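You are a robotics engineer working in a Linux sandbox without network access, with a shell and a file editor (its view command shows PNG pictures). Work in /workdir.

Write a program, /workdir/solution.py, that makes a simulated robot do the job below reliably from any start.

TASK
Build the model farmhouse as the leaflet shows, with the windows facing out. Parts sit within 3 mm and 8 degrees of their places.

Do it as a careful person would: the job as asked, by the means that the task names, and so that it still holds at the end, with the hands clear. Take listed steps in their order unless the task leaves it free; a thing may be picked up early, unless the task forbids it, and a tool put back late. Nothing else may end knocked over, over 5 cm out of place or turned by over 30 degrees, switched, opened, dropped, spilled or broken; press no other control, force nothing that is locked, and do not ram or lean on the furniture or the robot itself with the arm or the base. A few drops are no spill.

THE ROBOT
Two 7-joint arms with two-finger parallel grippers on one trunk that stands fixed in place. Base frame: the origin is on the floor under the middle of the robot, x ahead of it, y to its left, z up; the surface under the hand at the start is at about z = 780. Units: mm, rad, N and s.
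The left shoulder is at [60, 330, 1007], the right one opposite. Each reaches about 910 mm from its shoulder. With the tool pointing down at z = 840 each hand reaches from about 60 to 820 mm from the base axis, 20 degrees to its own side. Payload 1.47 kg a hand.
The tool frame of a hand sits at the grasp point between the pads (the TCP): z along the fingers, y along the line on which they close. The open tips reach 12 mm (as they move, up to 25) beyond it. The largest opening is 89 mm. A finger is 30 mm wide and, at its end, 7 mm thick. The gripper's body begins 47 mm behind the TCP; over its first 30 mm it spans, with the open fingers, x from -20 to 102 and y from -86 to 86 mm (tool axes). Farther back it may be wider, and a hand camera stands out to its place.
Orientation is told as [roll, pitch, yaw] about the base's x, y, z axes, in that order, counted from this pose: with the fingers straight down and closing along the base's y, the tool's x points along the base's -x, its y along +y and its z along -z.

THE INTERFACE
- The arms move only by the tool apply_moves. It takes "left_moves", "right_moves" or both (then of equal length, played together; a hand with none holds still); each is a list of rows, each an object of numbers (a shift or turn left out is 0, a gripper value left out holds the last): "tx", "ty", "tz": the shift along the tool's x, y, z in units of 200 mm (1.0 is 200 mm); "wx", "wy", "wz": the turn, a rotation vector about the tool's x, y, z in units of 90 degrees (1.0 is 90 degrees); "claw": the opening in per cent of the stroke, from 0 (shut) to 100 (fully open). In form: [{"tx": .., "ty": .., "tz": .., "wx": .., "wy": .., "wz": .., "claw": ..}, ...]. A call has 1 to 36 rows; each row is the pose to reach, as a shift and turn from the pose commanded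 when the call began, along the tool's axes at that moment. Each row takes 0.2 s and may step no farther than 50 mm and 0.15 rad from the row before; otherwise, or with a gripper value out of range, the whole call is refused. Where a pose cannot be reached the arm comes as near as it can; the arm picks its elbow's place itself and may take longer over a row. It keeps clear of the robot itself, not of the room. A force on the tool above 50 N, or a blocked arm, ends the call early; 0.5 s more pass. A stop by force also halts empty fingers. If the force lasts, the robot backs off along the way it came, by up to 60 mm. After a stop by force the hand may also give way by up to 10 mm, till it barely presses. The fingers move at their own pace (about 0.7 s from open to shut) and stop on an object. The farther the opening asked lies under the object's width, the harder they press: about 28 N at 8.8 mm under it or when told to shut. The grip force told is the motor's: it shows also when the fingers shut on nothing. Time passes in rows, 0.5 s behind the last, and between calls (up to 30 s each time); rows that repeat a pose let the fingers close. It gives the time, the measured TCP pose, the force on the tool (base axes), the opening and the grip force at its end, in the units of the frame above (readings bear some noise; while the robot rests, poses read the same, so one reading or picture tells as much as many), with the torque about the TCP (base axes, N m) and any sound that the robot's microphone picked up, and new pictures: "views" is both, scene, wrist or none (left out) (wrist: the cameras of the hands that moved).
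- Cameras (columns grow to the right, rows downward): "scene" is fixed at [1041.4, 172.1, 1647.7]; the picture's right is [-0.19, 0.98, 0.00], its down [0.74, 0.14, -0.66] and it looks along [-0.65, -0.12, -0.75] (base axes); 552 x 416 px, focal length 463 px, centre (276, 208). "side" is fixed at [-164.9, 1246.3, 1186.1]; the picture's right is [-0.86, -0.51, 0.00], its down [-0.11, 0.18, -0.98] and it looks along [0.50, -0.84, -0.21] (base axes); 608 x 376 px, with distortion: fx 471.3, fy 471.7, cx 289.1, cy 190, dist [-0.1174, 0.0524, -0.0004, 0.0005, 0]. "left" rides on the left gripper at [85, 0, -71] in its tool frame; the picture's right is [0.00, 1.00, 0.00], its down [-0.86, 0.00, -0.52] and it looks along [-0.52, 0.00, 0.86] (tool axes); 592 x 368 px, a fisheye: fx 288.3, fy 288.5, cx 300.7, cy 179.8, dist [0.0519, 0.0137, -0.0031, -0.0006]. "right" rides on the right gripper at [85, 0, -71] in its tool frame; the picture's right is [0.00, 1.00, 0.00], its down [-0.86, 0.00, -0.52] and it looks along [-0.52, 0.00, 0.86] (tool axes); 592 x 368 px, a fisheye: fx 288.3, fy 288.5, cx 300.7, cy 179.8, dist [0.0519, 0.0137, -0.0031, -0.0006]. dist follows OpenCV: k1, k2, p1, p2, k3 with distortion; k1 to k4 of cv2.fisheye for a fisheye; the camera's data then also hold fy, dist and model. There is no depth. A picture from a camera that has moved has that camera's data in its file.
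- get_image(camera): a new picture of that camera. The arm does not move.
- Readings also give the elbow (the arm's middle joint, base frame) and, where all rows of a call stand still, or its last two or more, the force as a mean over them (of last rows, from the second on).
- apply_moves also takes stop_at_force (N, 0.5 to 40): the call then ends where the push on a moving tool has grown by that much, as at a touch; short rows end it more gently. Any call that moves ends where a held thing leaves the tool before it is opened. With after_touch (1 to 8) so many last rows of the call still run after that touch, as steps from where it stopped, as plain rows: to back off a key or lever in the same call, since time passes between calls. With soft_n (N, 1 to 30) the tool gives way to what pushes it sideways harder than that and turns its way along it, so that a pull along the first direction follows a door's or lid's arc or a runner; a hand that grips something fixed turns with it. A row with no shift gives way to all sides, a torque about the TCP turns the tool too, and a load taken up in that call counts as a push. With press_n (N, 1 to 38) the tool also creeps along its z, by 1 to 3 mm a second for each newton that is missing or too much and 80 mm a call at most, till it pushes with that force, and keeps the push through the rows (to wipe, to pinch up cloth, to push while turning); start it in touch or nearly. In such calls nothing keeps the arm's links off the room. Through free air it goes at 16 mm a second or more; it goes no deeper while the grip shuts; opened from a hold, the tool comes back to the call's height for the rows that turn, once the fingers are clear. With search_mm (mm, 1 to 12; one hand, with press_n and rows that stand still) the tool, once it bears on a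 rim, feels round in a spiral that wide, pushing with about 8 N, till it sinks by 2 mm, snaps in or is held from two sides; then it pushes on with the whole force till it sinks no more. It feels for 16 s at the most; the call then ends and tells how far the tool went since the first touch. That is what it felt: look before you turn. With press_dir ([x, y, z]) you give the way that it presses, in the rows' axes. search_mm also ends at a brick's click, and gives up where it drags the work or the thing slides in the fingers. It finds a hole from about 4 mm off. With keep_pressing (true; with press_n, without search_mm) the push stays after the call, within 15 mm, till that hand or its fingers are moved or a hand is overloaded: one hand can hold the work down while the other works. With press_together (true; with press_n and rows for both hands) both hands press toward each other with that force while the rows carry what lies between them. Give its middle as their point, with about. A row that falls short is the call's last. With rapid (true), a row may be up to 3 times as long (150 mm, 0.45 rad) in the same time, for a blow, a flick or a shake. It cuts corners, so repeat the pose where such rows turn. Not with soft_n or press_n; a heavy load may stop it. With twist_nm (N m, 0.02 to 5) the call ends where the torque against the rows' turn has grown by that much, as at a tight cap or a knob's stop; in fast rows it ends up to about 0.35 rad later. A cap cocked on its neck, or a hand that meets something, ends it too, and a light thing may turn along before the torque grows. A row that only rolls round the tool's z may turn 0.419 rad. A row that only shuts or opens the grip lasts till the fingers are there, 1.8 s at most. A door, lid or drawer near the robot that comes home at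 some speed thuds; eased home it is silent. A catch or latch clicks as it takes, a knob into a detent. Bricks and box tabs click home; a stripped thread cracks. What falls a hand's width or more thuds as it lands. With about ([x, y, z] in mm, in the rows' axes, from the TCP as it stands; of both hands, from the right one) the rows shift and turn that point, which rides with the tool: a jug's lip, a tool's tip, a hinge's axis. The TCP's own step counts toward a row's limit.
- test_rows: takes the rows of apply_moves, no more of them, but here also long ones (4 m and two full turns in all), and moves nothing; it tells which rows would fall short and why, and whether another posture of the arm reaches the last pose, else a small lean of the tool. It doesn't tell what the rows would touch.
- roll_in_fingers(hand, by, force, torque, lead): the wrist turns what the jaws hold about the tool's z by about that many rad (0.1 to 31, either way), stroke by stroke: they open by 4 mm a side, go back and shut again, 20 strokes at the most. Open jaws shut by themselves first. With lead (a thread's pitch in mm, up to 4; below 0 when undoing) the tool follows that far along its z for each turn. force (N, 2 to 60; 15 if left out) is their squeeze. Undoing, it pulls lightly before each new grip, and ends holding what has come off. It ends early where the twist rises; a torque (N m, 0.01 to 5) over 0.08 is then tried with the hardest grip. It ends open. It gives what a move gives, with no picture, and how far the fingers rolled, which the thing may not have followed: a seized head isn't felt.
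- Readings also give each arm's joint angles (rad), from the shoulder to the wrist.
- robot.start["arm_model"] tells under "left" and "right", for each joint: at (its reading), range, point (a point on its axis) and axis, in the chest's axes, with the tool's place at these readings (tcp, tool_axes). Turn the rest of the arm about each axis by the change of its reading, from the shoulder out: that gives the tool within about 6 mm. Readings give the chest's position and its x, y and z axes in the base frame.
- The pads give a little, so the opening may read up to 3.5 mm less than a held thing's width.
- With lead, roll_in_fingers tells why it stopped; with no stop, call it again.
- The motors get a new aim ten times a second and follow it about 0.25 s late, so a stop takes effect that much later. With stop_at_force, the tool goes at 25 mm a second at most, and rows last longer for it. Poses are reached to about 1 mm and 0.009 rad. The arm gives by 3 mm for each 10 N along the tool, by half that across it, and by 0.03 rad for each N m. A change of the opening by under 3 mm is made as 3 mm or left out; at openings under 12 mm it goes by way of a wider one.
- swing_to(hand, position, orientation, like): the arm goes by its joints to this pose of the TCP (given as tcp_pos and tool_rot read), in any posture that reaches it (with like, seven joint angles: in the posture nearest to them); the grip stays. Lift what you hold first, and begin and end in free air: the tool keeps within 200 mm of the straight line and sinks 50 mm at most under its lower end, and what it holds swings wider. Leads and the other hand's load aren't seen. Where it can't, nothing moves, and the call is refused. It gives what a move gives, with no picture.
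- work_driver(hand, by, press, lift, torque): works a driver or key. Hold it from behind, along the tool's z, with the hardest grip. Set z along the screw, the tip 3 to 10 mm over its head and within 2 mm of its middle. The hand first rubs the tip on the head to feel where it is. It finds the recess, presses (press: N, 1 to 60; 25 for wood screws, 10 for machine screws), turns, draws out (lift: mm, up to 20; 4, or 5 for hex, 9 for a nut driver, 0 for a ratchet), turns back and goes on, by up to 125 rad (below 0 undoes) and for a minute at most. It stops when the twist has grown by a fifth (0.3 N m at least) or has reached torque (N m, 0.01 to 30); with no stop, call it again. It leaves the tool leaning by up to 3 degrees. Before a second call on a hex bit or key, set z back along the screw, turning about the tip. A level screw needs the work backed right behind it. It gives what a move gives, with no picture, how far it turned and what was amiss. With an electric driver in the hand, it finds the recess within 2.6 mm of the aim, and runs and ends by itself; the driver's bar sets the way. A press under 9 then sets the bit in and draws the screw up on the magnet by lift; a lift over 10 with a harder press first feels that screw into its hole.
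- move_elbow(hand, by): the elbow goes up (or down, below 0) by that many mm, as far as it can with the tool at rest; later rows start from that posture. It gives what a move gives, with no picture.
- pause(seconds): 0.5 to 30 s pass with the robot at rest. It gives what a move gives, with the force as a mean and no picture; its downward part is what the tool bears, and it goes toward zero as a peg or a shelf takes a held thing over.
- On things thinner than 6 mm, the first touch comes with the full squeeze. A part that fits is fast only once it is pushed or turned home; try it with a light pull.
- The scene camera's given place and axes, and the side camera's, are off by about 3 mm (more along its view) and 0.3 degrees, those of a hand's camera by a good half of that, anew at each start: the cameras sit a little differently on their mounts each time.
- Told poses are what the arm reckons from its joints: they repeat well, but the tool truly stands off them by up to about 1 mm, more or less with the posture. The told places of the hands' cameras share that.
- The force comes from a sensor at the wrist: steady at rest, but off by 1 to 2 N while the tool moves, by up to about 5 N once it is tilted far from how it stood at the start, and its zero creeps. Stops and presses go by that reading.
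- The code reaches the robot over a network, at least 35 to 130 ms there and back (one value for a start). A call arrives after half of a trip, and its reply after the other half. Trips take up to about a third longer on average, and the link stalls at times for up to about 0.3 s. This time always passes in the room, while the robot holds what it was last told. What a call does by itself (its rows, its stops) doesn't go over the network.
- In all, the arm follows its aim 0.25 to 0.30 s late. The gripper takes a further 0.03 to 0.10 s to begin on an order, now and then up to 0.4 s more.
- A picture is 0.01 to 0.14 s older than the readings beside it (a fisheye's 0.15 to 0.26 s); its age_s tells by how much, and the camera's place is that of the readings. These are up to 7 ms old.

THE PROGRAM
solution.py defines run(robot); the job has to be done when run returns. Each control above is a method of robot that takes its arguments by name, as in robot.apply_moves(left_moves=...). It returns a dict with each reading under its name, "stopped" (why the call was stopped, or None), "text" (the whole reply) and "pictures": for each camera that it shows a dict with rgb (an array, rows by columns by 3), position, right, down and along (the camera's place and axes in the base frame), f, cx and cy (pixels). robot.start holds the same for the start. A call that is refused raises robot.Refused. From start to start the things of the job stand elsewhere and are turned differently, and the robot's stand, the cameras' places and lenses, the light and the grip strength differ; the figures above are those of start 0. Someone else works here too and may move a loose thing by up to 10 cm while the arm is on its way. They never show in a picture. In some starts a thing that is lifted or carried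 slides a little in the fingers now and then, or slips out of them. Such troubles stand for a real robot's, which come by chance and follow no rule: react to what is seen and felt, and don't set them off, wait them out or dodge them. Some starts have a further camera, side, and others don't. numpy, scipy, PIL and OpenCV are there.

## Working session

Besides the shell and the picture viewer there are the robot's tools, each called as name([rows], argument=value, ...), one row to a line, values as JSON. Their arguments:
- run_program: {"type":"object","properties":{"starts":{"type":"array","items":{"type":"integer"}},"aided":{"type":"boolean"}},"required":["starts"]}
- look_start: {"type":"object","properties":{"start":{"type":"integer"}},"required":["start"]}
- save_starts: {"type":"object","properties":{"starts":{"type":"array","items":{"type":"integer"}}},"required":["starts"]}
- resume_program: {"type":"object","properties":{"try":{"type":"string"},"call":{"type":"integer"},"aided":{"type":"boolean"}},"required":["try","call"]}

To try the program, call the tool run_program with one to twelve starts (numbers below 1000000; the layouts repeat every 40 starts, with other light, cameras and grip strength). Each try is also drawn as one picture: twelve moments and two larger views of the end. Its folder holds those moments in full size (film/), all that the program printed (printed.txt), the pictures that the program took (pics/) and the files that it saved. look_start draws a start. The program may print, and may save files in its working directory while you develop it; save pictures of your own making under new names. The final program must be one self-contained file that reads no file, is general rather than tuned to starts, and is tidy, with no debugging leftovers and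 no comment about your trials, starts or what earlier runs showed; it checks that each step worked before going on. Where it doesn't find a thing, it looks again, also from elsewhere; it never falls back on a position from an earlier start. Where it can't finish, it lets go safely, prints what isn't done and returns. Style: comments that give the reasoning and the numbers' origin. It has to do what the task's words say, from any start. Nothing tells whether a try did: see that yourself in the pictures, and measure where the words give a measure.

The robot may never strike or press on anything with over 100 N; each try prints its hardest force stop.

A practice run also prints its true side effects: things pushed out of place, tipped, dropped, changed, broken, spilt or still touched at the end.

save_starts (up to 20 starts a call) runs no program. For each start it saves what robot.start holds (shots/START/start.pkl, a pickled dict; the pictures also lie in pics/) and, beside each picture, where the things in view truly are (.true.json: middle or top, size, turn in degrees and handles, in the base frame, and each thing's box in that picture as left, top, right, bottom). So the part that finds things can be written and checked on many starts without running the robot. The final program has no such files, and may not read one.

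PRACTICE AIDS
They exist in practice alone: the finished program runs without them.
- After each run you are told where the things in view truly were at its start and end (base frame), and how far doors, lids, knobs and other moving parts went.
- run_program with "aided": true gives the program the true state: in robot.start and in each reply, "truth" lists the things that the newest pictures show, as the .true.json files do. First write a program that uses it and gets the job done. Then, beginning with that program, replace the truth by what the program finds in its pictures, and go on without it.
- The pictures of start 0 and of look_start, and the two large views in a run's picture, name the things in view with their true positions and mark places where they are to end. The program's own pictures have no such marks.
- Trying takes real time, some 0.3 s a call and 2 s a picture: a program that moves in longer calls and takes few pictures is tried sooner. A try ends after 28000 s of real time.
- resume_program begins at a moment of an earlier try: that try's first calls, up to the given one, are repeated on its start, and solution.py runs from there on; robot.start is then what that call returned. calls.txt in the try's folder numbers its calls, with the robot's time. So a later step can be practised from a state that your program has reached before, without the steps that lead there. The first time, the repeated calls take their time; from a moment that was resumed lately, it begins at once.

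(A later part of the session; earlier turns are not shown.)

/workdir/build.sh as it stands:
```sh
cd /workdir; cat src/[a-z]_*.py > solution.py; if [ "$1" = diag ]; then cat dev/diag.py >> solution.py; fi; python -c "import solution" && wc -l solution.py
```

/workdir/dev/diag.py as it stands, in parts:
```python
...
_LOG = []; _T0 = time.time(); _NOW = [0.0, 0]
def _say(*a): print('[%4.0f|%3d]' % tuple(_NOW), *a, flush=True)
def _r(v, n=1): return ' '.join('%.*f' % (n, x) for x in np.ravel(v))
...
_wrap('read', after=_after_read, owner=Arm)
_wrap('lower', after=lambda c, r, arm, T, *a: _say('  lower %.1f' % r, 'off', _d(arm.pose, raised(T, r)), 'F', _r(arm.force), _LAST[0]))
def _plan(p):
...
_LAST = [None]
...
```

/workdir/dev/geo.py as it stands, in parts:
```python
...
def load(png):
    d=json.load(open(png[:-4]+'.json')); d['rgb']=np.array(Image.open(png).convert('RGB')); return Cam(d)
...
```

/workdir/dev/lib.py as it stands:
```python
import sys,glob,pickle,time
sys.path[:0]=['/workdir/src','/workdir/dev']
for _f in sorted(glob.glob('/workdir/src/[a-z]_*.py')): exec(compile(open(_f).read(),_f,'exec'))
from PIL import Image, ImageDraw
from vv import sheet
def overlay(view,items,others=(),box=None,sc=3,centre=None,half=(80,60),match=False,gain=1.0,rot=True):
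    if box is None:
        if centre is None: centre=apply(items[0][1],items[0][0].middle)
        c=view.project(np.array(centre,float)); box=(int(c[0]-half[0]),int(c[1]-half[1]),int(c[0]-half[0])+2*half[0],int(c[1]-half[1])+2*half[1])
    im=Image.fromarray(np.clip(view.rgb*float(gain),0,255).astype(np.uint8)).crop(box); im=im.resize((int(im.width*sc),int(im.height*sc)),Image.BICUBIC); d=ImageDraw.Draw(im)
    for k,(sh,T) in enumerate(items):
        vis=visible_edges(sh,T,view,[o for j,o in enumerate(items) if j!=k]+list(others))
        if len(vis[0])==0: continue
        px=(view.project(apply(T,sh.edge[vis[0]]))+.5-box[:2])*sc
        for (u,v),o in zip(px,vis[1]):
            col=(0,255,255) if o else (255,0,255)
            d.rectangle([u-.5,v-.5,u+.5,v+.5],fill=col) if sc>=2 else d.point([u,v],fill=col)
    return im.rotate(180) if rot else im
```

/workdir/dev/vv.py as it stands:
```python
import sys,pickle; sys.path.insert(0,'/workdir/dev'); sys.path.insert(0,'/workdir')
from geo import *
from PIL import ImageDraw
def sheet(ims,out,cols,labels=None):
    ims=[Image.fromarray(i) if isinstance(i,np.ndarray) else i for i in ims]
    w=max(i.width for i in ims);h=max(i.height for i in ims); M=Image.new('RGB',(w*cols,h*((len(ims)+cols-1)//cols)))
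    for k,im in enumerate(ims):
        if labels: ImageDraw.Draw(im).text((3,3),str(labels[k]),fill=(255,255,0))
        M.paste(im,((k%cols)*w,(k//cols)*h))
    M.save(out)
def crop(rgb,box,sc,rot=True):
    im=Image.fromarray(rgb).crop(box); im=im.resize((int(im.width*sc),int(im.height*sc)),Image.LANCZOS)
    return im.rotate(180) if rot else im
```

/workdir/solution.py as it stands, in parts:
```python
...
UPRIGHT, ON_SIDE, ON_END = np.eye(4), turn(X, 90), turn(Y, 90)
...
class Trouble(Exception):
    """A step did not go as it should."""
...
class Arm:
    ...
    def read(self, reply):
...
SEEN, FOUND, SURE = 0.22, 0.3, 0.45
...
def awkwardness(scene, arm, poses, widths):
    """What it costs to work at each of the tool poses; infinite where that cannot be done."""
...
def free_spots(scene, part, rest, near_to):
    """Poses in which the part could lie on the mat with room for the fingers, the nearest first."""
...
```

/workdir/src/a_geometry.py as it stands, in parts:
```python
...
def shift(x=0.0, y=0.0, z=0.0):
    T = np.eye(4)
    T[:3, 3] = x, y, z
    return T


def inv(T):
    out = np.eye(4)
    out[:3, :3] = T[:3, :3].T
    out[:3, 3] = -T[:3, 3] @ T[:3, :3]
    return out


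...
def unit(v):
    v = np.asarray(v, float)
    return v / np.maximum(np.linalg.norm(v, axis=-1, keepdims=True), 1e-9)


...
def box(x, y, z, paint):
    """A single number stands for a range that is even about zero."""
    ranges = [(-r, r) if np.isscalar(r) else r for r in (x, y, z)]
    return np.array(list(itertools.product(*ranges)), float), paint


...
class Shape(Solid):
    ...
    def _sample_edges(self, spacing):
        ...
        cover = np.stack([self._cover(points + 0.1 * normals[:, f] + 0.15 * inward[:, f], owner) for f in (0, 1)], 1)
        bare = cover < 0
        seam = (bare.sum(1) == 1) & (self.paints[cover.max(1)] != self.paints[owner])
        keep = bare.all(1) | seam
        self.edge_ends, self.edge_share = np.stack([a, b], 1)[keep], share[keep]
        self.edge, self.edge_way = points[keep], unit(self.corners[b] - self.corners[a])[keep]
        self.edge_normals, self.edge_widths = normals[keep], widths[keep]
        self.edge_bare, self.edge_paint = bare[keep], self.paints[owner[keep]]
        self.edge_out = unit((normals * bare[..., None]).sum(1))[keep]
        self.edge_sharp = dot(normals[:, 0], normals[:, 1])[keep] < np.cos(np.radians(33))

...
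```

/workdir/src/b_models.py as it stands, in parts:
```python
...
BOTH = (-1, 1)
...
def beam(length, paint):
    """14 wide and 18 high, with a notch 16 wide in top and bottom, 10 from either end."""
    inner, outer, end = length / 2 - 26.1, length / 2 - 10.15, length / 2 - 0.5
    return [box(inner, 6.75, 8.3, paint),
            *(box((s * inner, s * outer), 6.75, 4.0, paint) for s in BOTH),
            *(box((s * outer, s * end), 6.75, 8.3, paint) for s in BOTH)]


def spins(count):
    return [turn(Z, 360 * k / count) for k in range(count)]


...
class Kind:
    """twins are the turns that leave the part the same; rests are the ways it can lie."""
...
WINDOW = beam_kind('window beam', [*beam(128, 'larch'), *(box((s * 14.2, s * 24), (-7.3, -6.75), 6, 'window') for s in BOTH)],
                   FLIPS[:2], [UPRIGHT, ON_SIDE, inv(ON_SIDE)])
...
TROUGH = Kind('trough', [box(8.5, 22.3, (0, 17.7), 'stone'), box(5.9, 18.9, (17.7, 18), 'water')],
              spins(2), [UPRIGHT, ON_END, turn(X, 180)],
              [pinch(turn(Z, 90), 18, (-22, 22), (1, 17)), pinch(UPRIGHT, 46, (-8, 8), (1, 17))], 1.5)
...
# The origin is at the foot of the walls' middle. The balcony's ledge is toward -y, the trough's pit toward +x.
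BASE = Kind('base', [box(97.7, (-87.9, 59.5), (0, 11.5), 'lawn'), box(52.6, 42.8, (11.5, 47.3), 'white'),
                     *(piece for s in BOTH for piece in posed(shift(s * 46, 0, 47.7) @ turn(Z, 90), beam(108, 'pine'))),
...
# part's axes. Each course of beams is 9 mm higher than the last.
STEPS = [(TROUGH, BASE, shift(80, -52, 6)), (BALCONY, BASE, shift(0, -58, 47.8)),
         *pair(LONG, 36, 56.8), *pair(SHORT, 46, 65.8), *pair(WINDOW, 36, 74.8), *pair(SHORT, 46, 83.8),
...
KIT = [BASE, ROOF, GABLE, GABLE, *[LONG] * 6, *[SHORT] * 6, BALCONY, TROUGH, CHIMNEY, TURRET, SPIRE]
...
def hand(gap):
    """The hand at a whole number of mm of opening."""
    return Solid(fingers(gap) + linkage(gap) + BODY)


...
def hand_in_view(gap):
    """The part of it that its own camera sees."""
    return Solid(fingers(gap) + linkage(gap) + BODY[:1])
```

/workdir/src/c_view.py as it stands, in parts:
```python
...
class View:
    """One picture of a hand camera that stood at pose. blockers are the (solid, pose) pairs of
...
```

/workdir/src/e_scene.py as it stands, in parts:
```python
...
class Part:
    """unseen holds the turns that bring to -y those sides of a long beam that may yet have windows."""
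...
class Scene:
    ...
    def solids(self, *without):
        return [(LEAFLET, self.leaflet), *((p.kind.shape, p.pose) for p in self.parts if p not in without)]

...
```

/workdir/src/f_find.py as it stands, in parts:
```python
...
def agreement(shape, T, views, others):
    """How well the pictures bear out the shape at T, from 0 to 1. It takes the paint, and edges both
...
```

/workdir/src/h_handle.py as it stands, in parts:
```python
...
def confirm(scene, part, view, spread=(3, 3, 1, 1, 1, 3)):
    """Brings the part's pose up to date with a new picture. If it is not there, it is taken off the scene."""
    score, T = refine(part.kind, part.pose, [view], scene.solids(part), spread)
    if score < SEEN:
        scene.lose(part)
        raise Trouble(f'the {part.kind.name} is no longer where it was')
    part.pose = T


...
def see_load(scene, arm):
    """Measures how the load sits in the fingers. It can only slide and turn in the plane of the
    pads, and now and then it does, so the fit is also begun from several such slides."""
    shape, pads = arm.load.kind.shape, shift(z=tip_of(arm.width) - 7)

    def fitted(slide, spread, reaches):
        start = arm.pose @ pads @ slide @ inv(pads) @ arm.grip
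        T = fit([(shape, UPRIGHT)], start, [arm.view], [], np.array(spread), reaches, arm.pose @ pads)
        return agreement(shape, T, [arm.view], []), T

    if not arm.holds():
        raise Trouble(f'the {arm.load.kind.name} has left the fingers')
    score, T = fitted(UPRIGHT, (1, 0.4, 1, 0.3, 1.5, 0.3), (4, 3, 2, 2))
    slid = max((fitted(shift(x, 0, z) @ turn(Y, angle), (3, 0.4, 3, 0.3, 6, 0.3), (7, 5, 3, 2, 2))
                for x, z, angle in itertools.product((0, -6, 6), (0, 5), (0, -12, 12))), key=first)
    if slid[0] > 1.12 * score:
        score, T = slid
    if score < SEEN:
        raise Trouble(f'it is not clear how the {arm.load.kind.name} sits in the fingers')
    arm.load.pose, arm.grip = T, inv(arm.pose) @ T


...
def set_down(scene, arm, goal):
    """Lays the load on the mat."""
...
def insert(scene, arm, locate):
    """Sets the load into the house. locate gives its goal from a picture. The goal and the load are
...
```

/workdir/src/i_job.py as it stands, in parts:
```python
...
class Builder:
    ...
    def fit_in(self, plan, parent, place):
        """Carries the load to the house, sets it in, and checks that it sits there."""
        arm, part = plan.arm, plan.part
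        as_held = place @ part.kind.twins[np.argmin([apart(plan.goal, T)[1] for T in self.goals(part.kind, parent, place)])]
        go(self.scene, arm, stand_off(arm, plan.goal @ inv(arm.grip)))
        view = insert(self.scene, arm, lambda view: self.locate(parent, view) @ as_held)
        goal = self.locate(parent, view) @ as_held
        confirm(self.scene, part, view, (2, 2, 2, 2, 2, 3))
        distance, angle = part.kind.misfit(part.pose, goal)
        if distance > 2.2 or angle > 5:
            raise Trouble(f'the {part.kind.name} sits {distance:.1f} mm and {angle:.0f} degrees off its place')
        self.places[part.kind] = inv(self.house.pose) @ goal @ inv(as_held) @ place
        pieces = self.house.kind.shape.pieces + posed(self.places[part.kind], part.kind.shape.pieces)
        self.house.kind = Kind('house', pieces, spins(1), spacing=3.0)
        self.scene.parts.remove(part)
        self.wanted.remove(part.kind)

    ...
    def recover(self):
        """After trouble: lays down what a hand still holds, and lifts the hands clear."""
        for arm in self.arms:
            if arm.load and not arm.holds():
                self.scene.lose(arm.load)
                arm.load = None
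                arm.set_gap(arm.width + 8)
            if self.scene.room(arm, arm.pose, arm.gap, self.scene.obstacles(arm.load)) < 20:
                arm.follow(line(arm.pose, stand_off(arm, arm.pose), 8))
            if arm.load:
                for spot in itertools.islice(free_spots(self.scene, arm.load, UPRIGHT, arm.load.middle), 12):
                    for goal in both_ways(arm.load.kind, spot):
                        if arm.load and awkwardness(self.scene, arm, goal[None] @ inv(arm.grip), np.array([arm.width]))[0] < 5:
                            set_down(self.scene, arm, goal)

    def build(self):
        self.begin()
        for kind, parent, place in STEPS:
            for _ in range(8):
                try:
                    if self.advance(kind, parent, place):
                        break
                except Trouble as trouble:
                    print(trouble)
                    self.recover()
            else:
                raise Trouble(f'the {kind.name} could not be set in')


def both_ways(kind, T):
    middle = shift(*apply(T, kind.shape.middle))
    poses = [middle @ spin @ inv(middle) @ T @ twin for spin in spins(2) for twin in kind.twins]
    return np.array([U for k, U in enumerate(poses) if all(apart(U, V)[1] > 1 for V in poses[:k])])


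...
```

```bash
cd /workdir; cat > dev/lg.py <<'EOF'
import sys; sys.path.insert(0,'/workdir/dev')
from lib import *
KINDS={k.name:k for k in KIT+[WINDOW]}
class Entry:
    def __init__(s,e):
        s.__dict__.update(e); s.e=e
    @functools.cached_property
    def view(s):
        p=dict(s.pic); p['rgb']=cv2.imdecode(p['rgb'],1)
        return View(p,s.pose,[(hand_in_view(round(g)),T) for g,T in s.hand],s.cast)
    @functools.cached_property
    def scene(s):
        sc=Scene(s.board); sc.parts=[Part(KINDS[n] if pcs is None else Kind(n,pcs,spins(1),spacing=3.0),T) for n,T,pcs in s.parts]; return sc
    @property
    def part(s): return s.scene.parts[s.index]
    @property
    def name(s): return s.parts[s.index][0] if s.index is not None else None
    @property
    def tool(s): return s.hand[0][1]
def load_log(run):
    return [Entry(e) for e in pickle.load(open(glob.glob(f'/workdir/runs/{run}/log.pkl')[0],'rb'))]
if __name__=='__main__':
    # lg.py run call[,call..] [half] [scale]
    L=load_log(sys.argv[1]); half=int(sys.argv[3]) if len(sys.argv)>3 else 110; sc=float(sys.argv[4]) if len(sys.argv)>4 else 2; ims=[]; labels=[]
    for c in map(int,sys.argv[2].split(',')):
        e=[e for e in L if e.call==c][0]; v=e.view
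        if half: ims.append(overlay(v,[(e.part.kind.shape,e.part.pose)] if len(sys.argv)>5 else [],e.scene.solids(e.part),centre=e.part.middle,half=(half,half),sc=sc))
        else: ims.append(Image.fromarray(v.rgb).rotate(180))
        labels.append(f'{c} {e.what} {e.name}')
    sheet(ims,'/tmp/a.png',min(len(ims),max(1,1400//ims[0].width)),labels)
EOF
python - <<'EOF'
import sys; sys.path.insert(0,'/workdir/dev')
from lg import *
ims=[]
for run in ('011_start0','011_start13'):
    L=[e for e in load_log(run) if e.what=='load']
    e=L[0]
    ims+=[overlay(e.view,[],centre=e.part.middle,half=(70,70),sc=3),overlay(e.view,[(TROUGH.shape,e.part.pose)],centre=e.part.middle,half=(70,70),sc=3),overlay(e.view,[(TROUGH.shape,e.tool@inv(L[1].tool)@L[1].part.pose)],centre=e.part.middle,half=(70,70),sc=3)]
    print(agreement(TROUGH.shape,e.part.pose,[e.view],[]))
sheet(ims,'/tmp/a.png',3)
EOF
```

```text
0.31563790768907785
0.30805882656611244
```

View /tmp/a.png

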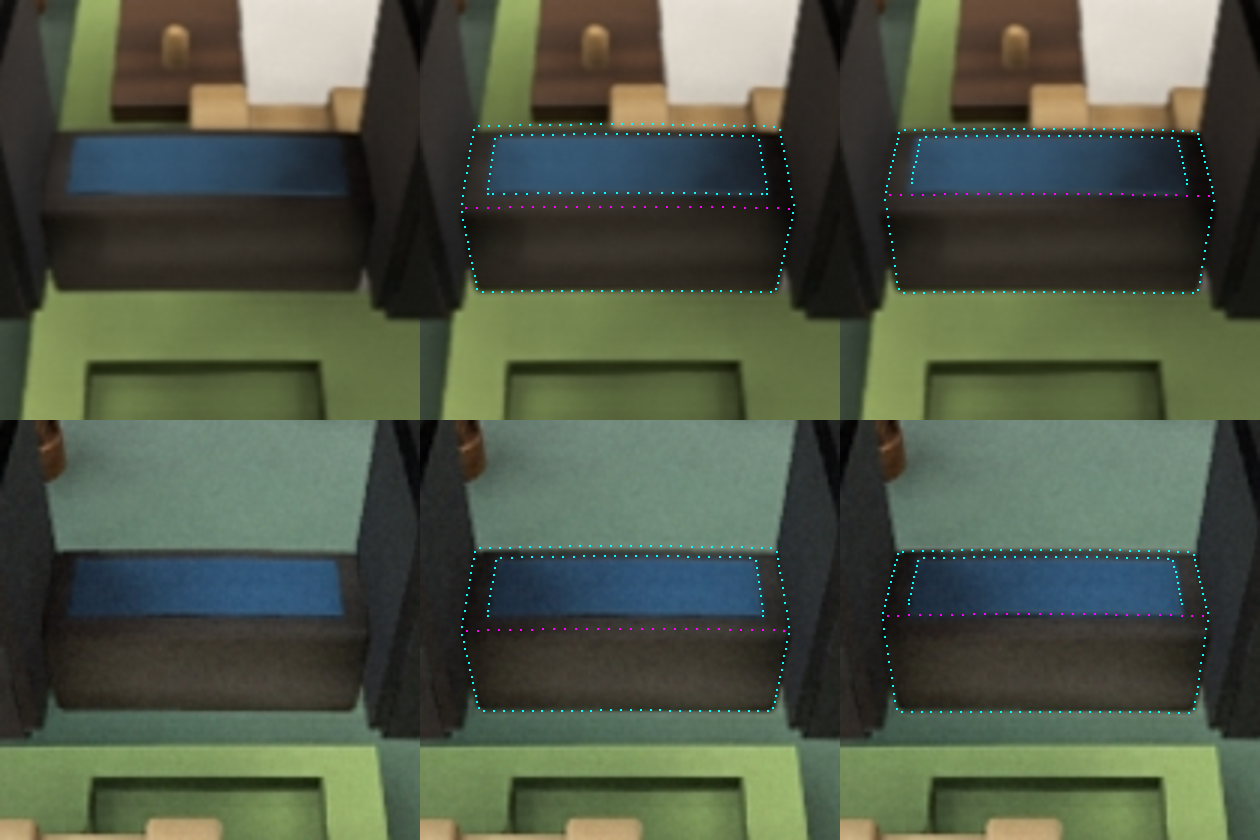

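```bash
cd /workdir; python - <<'EOF'
p='src/h_handle.py'; s=open(p).read()
s=s.replace("if slid[0] > 1.12 * score:","if slid[0] > 1.6 * score:")
s=s.replace("    if score < SEEN:\n        raise Trouble(f'it is not clear how","    if score < SEEN / 2:\n        raise Trouble(f'it is not clear how")
open(p,'w').write(s)
p='src/i_job.py'; s=open(p).read()
a=s.index("            if arm.load:\n                for spot"); b=s.index("    def build(self):")
s=s[:a]+'''            if arm.load:
                spots = itertools.islice(free_spots(self.scene, arm.load, UPRIGHT, arm.load.middle), 12)
                goals = np.concatenate([both_ways(arm.load.kind, spot) for spot in spots])
                costs = awkwardness(self.scene, arm, goals @ inv(arm.grip), np.full(len(goals), arm.width))
                set_down(self.scene, arm, goals[np.argmin(costs + np.linspace(0, 2, len(goals)))])

'''+s[b:]
open(p,'w').write(s)
p='dev/diag.py'; s=open(p).read()
s=s.replace("_r(arm.force), _LAST[0])","_r(arm.force), (_LAST[0] or '-')[:17])")
s=s.replace("def _say(*a): print('[%4.0f|%3d]' % tuple(_NOW), *a, flush=True)","_F = open('diag.txt', 'w')\n_print = print\ndef _say(*a): _print('[%4.0f|%3d]' % tuple(_NOW), *a, flush=True, file=_F)\ndef print(*a):\n    _say('!!', *a); _print('[%d]' % _NOW[1], *a)")
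open(p,'w').write(s)
EOF
sed -i 's#python -c "import solution"#python -m py_compile solution.py#' build.sh; bash build.sh diag; rm -f diag.txt
```

```text
1621 solution.py
```

run_program(starts=[0,13])

```text
start 0: the program ran to its end; ended at 275 s after 145 calls; force stops 0; side effects: none; picture: runs/012_start0/film.png
truly, at the start (base frame, mm): farmhouse base middle [447.0, 55.0, 817.0], turned -90.0 degrees; model balcony middle [387.0, -96.0, 800.0], turned 119.0 degrees; model water trough middle [317.0, 23.0, 798.0], turned 38.0 degrees; long beam middle [369.0, 487.0, 798.0], turned 4.0 degrees; long beam middle [357.0, 448.0, 798.0], turned 0.0 degrees; short beam middle [358.0, 325.0, 798.0], turned 0.0 degrees; short beam middle [358.0, 284.0, 798.0], turned 0.0 degrees; window beam middle [467.0, 440.0, 798.0], turned -90.0 degrees; window beam middle [467.0, 275.0, 798.0], turned -90.0 degrees; short beam middle [358.0, 243.0, 798.0], turned 0.0 degrees; short beam middle [358.0, 202.0, 798.0], turned 0.0 degrees; long beam middle [357.0, 407.0, 798.0], turned 0.0 degrees; long beam middle [358.0, 366.0, 798.0], turned 0.0 degrees; short beam middle [555.0, 484.0, 798.0], turned -164.0 degrees; short beam middle [548.0, 309.0, 798.0], turned -66.0 degrees; model gable middle [313.0, -321.0, 809.0], turned -90.0 degrees
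truly, at the end (base frame, mm): farmhouse base middle [448.0, 56.0, 817.0], turned -90.0 degrees; model balcony middle [387.0, -96.0, 800.0], turned 119.0 degrees; model water trough middle [409.0, -24.0, 805.0], turned 90.0 degrees; long beam middle [369.0, 487.0, 798.0], turned 4.0 degrees; long beam middle [357.0, 448.0, 798.0], turned 0.0 degrees; short beam middle [358.0, 325.0, 798.0], turned 0.0 degrees; short beam middle [358.0, 284.0, 798.0], turned 0.0 degrees; window beam middle [467.0, 440.0, 798.0], turned -90.0 degrees; window beam middle [467.0, 275.0, 798.0], turned -90.0 degrees; short beam middle [358.0, 243.0, 798.0], turned 0.0 degrees; short beam middle [358.0, 202.0, 798.0], turned 0.0 degrees; long beam middle [357.0, 407.0, 798.0], turned 0.0 degrees; long beam middle [358.0, 366.0, 798.0], turned 0.0 degrees; short beam middle [555.0, 484.0, 798.0], turned -164.0 degrees; short beam middle [548.0, 309.0, 798.0], turned -66.0 degrees; model gable middle [313.0, -321.0, 809.0], turned -90.0 degrees
[41] the trough sits 2.6 mm and 1 degrees off its place
[55] the trough sits 2.6 mm and 1 degrees off its place
[69] the trough sits 2.7 mm and 1 degrees off its place
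[83] the trough sits 3.3 mm and 1 degrees off its place
[97] the trough sits 2.7 mm and 0 degrees off its place
[114] the trough sits 3.0 mm and 0 degrees off its place
[128] the trough sits 2.8 mm and 0 degrees off its place
[142] the trough sits 2.7 mm and 0 degrees off its place
[143] Not done: the trough could not be set in. Still to be set in: trough, balcony, long beam, long beam, short beam, short beam, window beam, window beam, short beam, short beam, long beam, long beam, short beam, short beam, gable, gable, roof, turret, chimney, spire.

start 13: the program ran to its end; ended at 302 s after 159 calls; force stops 0; side effects: none; picture: runs/012_start13/film.png
truly, at the start (base frame, mm): farmhouse base middle [551.0, -150.0, 817.0], turned -90.0 degrees; model balcony middle [425.0, -335.0, 800.0], turned -90.0 degrees; model water trough middle [490.0, -312.0, 798.0], turned 57.0 degrees; long beam middle [447.0, 291.0, 798.0], turned -166.0 degrees; long beam middle [642.0, 263.0, 798.0], turned -124.0 degrees; short beam middle [462.0, 121.0, 798.0], turned 0.0 degrees; short beam middle [462.0, 80.0, 798.0], turned 0.0 degrees; window beam middle [571.0, 235.0, 798.0], turned -90.0 degrees; window beam middle [571.0, 70.0, 798.0], turned -90.0 degrees; short beam middle [443.0, 12.0, 798.0], turned 179.0 degrees; short beam middle [426.0, -177.0, 798.0], turned 123.0 degrees; long beam middle [465.0, 243.0, 798.0], turned -3.0 degrees; long beam middle [462.0, 162.0, 798.0], turned 0.0 degrees; short beam middle [647.0, 151.0, 798.0], turned 174.0 degrees; short beam middle [620.0, 70.0, 798.0], turned -90.0 degrees; model gable middle [415.0, -525.0, 809.0], turned -90.0 degrees
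truly, at the end (base frame, mm): farmhouse base middle [551.0, -150.0, 817.0], turned -90.0 degrees; model balcony middle [425.0, -335.0, 800.0], turned -90.0 degrees; model water trough middle [512.0, -230.0, 805.0], turned 90.0 degrees; long beam middle [447.0, 291.0, 798.0], turned -166.0 degrees; long beam middle [642.0, 263.0, 798.0], turned -124.0 degrees; short beam middle [462.0, 121.0, 798.0], turned 0.0 degrees; short beam middle [462.0, 80.0, 798.0], turned 0.0 degrees; window beam middle [571.0, 235.0, 798.0], turned -90.0 degrees; window beam middle [571.0, 70.0, 798.0], turned -90.0 degrees; short beam middle [443.0, 12.0, 798.0], turned 179.0 degrees; short beam middle [426.0, -177.0, 798.0], turned 123.0 degrees; long beam middle [465.0, 243.0, 798.0], turned -3.0 degrees; long beam middle [462.0, 162.0, 798.0], turned 0.0 degrees; short beam middle [647.0, 151.0, 798.0], turned 174.0 degrees; short beam middle [620.0, 70.0, 798.0], turned -90.0 degrees; model gable middle [415.0, -525.0, 809.0], turned -90.0 degrees
[43] the trough sits 2.9 mm and 1 degrees off its place
[60] the trough sits 3.0 mm and 1 degrees off its place
[74] the trough sits 2.7 mm and 1 degrees off its place
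[91] the trough sits 3.1 mm and 1 degrees off its place
[108] the trough sits 3.2 mm and 1 degrees off its place
[122] the trough sits 2.9 mm and 1 degrees off its place
[139] the trough sits 2.8 mm and 1 degrees off its place
[156] the trough sits 3.3 mm and 1 degrees off its place
[157] Not done: the trough could not be set in. Still to be set in: trough, balcony, long beam, long beam, short beam, short beam, window beam, window beam, short beam, short beam, long beam, long beam, short beam, short beam, gable, gable, roof, turret, chimney, spire.
```

```bash
cd /workdir; head -32 runs/012_start0/diag.txt; python dev/lg.py 012_start0 35,36,41,44 90 2.5 o
```

```text
[  45| 28] FIND 12 views; missing []
[  45| 28] GRASP left trough at 317 24 798 cost 0.5 gap 54 tilt 0/0 lean 0 tip -4 0 6 -> 410 -25 796 real 70
[  76| 30]   confirm trough 0.58 -0.3 -0.7 0.7 / -0.1 -0.4 1.0
[  80| 31]   lower 0.1 off 0.2 -0.6 0.0 / 0.1 0.1 -0.4 F -0.2 0.4 0.3 -
[  86| 35]   load 0.39 -0.1 -0.1 0.2 / -0.0 -0.0 0.1 gap 46.1
[  86| 35]   confirm base 0.69 -0.3 -0.7 0.4 / 0.0 -0.2 0.0
[  89| 36]   load 0.40 0.4 0.0 -0.1 / 0.1 0.4 -0.0 gap 46.1
[  89| 36]   confirm base 0.60 -0.0 -0.0 -0.2 / 0.1 0.0 -0.1
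[  93| 38]   lower 1.1 off -0.1 0.2 -0.0 / 0.2 0.0 0.2 F -0.2 0.5 0.6 stopped in row 15
[  98| 41]   confirm base 0.71 0.1 0.5 -0.3 / -0.1 -0.1 0.0
[  98| 41]   confirm trough 0.45 0.1 -0.7 1.1 / -0.7 -0.1 0.2
[  98| 41] !! the trough sits 2.6 mm and 1 degrees off its place
[ 100| 42] GRASP left trough at 410 -26 807 cost 0.4 gap 54 tilt 0/0 lean 0 tip 4 0 6 -> 410 -25 796 real 126
[ 102| 44]   confirm trough 0.46 0.1 -0.1 0.4 / -0.1 0.0 -0.3
[ 105| 45]   lower -1.3 off -0.1 0.1 0.0 / 0.0 -0.1 -0.0 F -0.4 0.2 0.3 -
[ 110| 49]   load 0.25 -1.1 0.1 1.6 / 0.1 -0.3 -0.1 gap 46.1
[ 110| 49]   confirm base 0.70 -0.3 0.3 0.3 / -0.0 0.0 -0.2
[ 112| 50]   load 0.37 -0.5 -0.1 1.4 / -0.1 0.8 0.1 gap 46.1
[ 112| 50]   confirm base 0.59 0.0 0.1 -0.2 / 0.0 0.1 0.0
[ 117| 52]   lower 1.4 off 0.3 -0.6 0.0 / 0.4 -0.1 0.1 F -0.1 0.5 0.3 stopped in row 13
[ 122| 55]   confirm base 0.69 -0.1 -0.3 -0.3 / -0.1 -0.0 0.0
[ 122| 55]   confirm trough 0.48 -0.2 -0.8 1.0 / 0.1 -0.1 -0.0
[ 122| 55] !! the trough sits 2.6 mm and 1 degrees off its place
[ 124| 56] GRASP left trough at 410 -26 807 cost 0.4 gap 54 tilt 1/0 lean 0 tip 4 0 6 -> 410 -25 796 real 159
[ 125| 58]   confirm trough 0.46 0.3 -0.1 0.2 / -0.3 0.0 0.2
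[ 129| 59]   lower 0.3 off 0.5 -0.6 0.0 / -0.0 0.1 -0.3 F -0.1 0.4 0.1 -
[ 134| 63]   load 0.36 -1.6 -0.1 1.3 / 0.1 -1.1 -0.1 gap 46.1
[ 134| 63]   confirm base 0.71 0.6 0.4 0.1 / 0.0 -0.0 0.1
[ 136| 64]   load 0.39 0.0 -0.0 0.1 / 0.0 0.4 -0.0 gap 46.1
[ 136| 64]   confirm base 0.61 -0.1 -0.1 0.4 / 0.1 0.1 0.0
[ 141| 66]   lower 1.0 off 0.1 -0.0 0.0 / 0.2 0.2 0.1 F 0.0 0.5 0.6 stopped in row 13
[ 145| 69]   confirm base 0.71 -0.0 0.2 -0.2 / -0.1 -0.1 0.0
```

View /tmp/a.png

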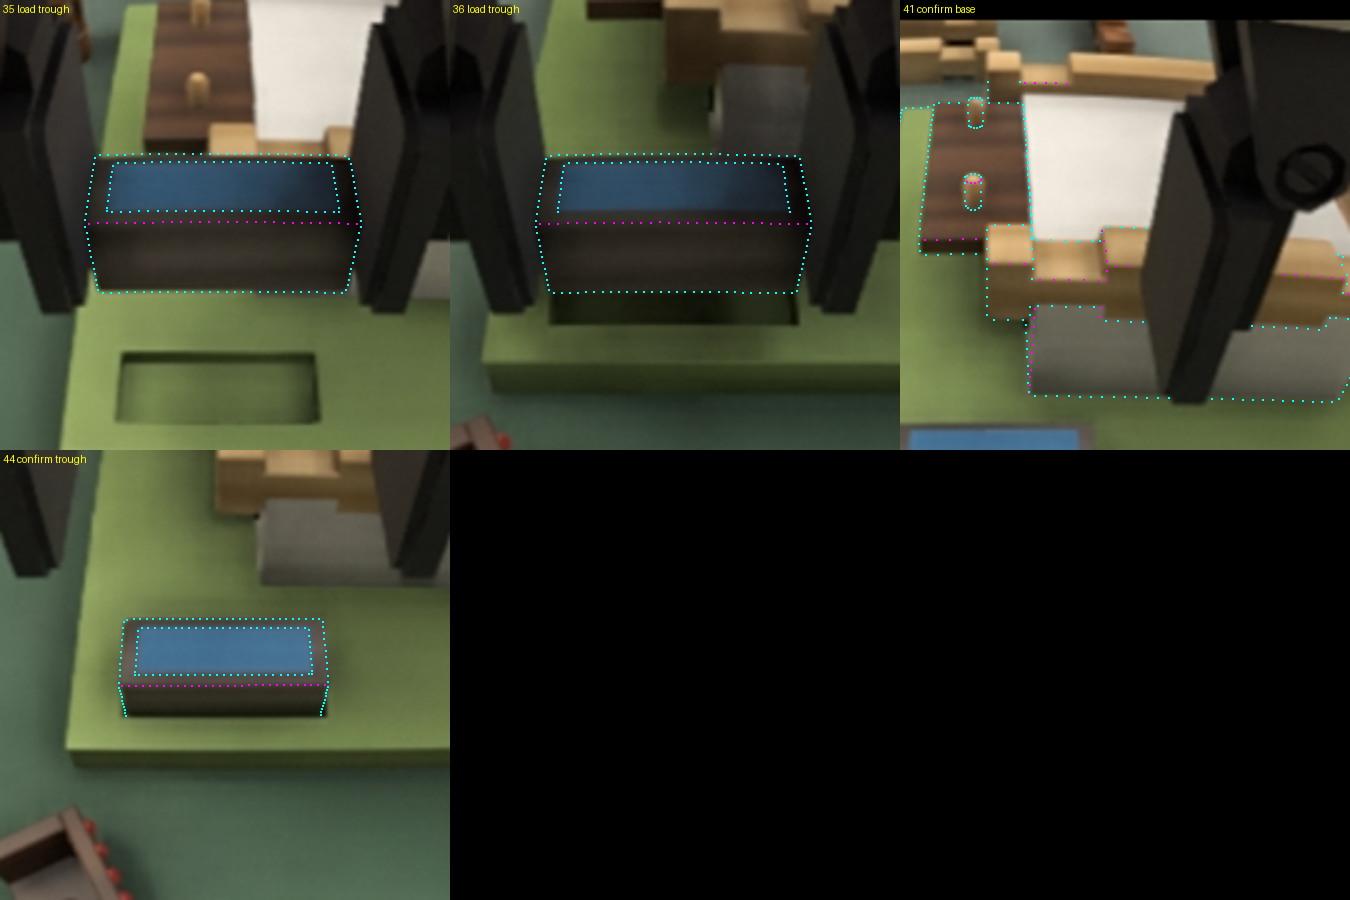

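```bash
cd /workdir; python - <<'EOF'
p='src/b_models.py'; s=open(p).read()
s=s.replace('''BASE = Kind('base', [box(97.7, (-87.9, 59.5), (0, 11.5), 'lawn'), box(52.6''','''BASE = Kind('base', [*(box(x, (-87.9, 59.5), (0, 11.5), 'lawn') for x in ((-97.7, 69.8), (90.2, 97.7))),
                     *(box((69.8, 90.2), y, (0, z), 'lawn') for y, z in (((-87.9, -76.2), 11.5), ((-76.2, -27.8), 7), ((-27.8, 59.5), 11.5))),
                     box(52.6''')
s=s.replace('''for s in BOTH),
                     box((70, 90), (-76, -28), (11.5, 11.8), 'pit')], spins(1), spacing=3.0)''','''for s in BOTH)], spins(1), spacing=3.0)''')
s=s.replace("shift(80, -52, 6)","shift(80, -52, 7)")
open(p,'w').write(s)
p='src/a_geometry.py'; s=open(p).read()
s=s.replace("self.edge_out = unit((normals * bare[..., None]).sum(1))[keep]","self.edge_out = unit(((normals + inward * seam[:, None, None]) * bare[..., None]).sum(1))[keep]")
open(p,'w').write(s)
p='src/i_job.py'; s=open(p).read()
s=s.replace("confirm(self.scene, part, view, (2, 2, 2, 2, 2, 3))","confirm(self.scene, part, view, (2, 2, 0.5, 1.5, 1.5, 3))").replace("if distance > 2.2 or angle > 5:","if distance > 2.8 or angle > 6:")
open(p,'w').write(s)
EOF
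bash build.sh diag
```

```text
1622 solution.py
```

run_program(starts=[0,13])

```text
start 0: the program ran to its end; ended at 1358 s after 673 calls; force stops 0; side effects: none; picture: runs/013_start0/film.png
truly, at the start (base frame, mm): farmhouse base middle [447.0, 55.0, 817.0], turned -90.0 degrees; model balcony middle [387.0, -96.0, 800.0], turned 119.0 degrees; model water trough middle [317.0, 23.0, 798.0], turned 38.0 degrees; long beam middle [369.0, 487.0, 798.0], turned 4.0 degrees; long beam middle [357.0, 448.0, 798.0], turned 0.0 degrees; short beam middle [358.0, 325.0, 798.0], turned 0.0 degrees; short beam middle [358.0, 284.0, 798.0], turned 0.0 degrees; window beam middle [467.0, 440.0, 798.0], turned -90.0 degrees; window beam middle [467.0, 275.0, 798.0], turned -90.0 degrees; short beam middle [358.0, 243.0, 798.0], turned 0.0 degrees; short beam middle [358.0, 202.0, 798.0], turned 0.0 degrees; long beam middle [357.0, 407.0, 798.0], turned 0.0 degrees; long beam middle [358.0, 366.0, 798.0], turned 0.0 degrees; short beam middle [555.0, 484.0, 798.0], turned -164.0 degrees; short beam middle [548.0, 309.0, 798.0], turned -66.0 degrees; model gable middle [313.0, -321.0, 809.0], turned -90.0 degrees
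truly, at the end (base frame, mm): farmhouse base middle [465.0, 0.0, 817.0], turned -84.0 degrees; model balcony middle [421.0, -5.0, 848.0], turned -84.0 degrees; model water trough middle [435.0, -83.0, 805.0], turned 97.0 degrees; long beam middle [443.0, -2.0, 846.0], turned -84.0 degrees; long beam middle [515.0, 6.0, 846.0], turned -84.0 degrees; short beam middle [477.0, 48.0, 890.0], turned 4.0 degrees; short beam middle [482.0, -44.0, 890.0], turned 3.0 degrees; window beam middle [516.0, 5.0, 864.0], turned 95.0 degrees; window beam middle [442.0, -2.0, 864.0], turned -85.0 degrees; short beam middle [476.0, 47.0, 873.0], turned 4.0 degrees; short beam middle [482.0, -44.0, 873.0], turned 4.0 degrees; long beam middle [443.0, 0.0, 881.0], turned -86.0 degrees; long beam middle [515.0, 4.0, 881.0], turned -86.0 degrees; short beam middle [475.0, 47.0, 855.0], turned -174.0 degrees; short beam middle [484.0, -44.0, 855.0], turned -174.0 degrees; model gable middle [515.0, 5.0, 911.0], turned -86.0 degrees
[121] the short beam catches on the way into its place
[309] the house is no longer where it was
[373] the house is not to be seen
[391] the left arm was stopped on its way (stopped in row 17 (left hand): the held thing left the tool; the commanded pose is now the measured one)
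[447] the house is not to be seen
[503] the house is not to be seen
[559] the house is not to be seen
[615] the house is not to be seen
[671] the house is not to be seen
[671] Not done: the roof could not be set in. Still to be set in: roof, turret, chimney, spire.

start 13: the program ran to its end; ended at 1260 s after 652 calls; force stops 0; side effects: none; picture: runs/013_start13/film.png
truly, at the start (base frame, mm): farmhouse base middle [551.0, -150.0, 817.0], turned -90.0 degrees; model balcony middle [425.0, -335.0, 800.0], turned -90.0 degrees; model water trough middle [490.0, -312.0, 798.0], turned 57.0 degrees; long beam middle [447.0, 291.0, 798.0], turned -166.0 degrees; long beam middle [642.0, 263.0, 798.0], turned -124.0 degrees; short beam middle [462.0, 121.0, 798.0], turned 0.0 degrees; short beam middle [462.0, 80.0, 798.0], turned 0.0 degrees; window beam middle [571.0, 235.0, 798.0], turned -90.0 degrees; window beam middle [571.0, 70.0, 798.0], turned -90.0 degrees; short beam middle [443.0, 12.0, 798.0], turned 179.0 degrees; short beam middle [426.0, -177.0, 798.0], turned 123.0 degrees; long beam middle [465.0, 243.0, 798.0], turned -3.0 degrees; long beam middle [462.0, 162.0, 798.0], turned 0.0 degrees; short beam middle [647.0, 151.0, 798.0], turned 174.0 degrees; short beam middle [620.0, 70.0, 798.0], turned -90.0 degrees; model gable middle [415.0, -525.0, 809.0], turned -90.0 degrees
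truly, at the end (base frame, mm): farmhouse base middle [551.0, -150.0, 817.0], turned -90.0 degrees; model balcony middle [507.0, -150.0, 848.0], turned -90.0 degrees; model water trough middle [512.0, -230.0, 805.0], turned 91.0 degrees; long beam middle [602.0, -149.0, 881.0], turned 90.0 degrees; long beam middle [530.0, -150.0, 881.0], turned -90.0 degrees; short beam middle [565.0, -196.0, 873.0], turned 0.0 degrees; short beam middle [565.0, -104.0, 855.0], turned 1.0 degrees; window beam middle [602.0, -150.0, 864.0], turned 90.0 degrees; window beam middle [529.0, -150.0, 864.0], turned -90.0 degrees; short beam middle [566.0, -196.0, 855.0], turned -180.0 degrees; short beam middle [566.0, -104.0, 873.0], turned -180.0 degrees; long beam middle [601.0, -150.0, 846.0], turned -90.0 degrees; long beam middle [529.0, -150.0, 846.0], turned -90.0 degrees; short beam middle [566.0, -103.0, 890.0], turned 180.0 degrees; short beam middle [566.0, -195.0, 890.0], turned 0.0 degrees; model gable middle [602.0, -150.0, 911.0], turned -90.0 degrees
[272] the house is no longer where it was
[332] the house is not to be seen
[375] the house is no longer where it was
[435] the house is not to be seen
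[491] the house is not to be seen
[547] the house is not to be seen
[590] the house is no longer where it was
[650] the house is not to be seen
[650] Not done: the roof could not be set in. Still to be set in: roof, turret, chimney, spire.
```

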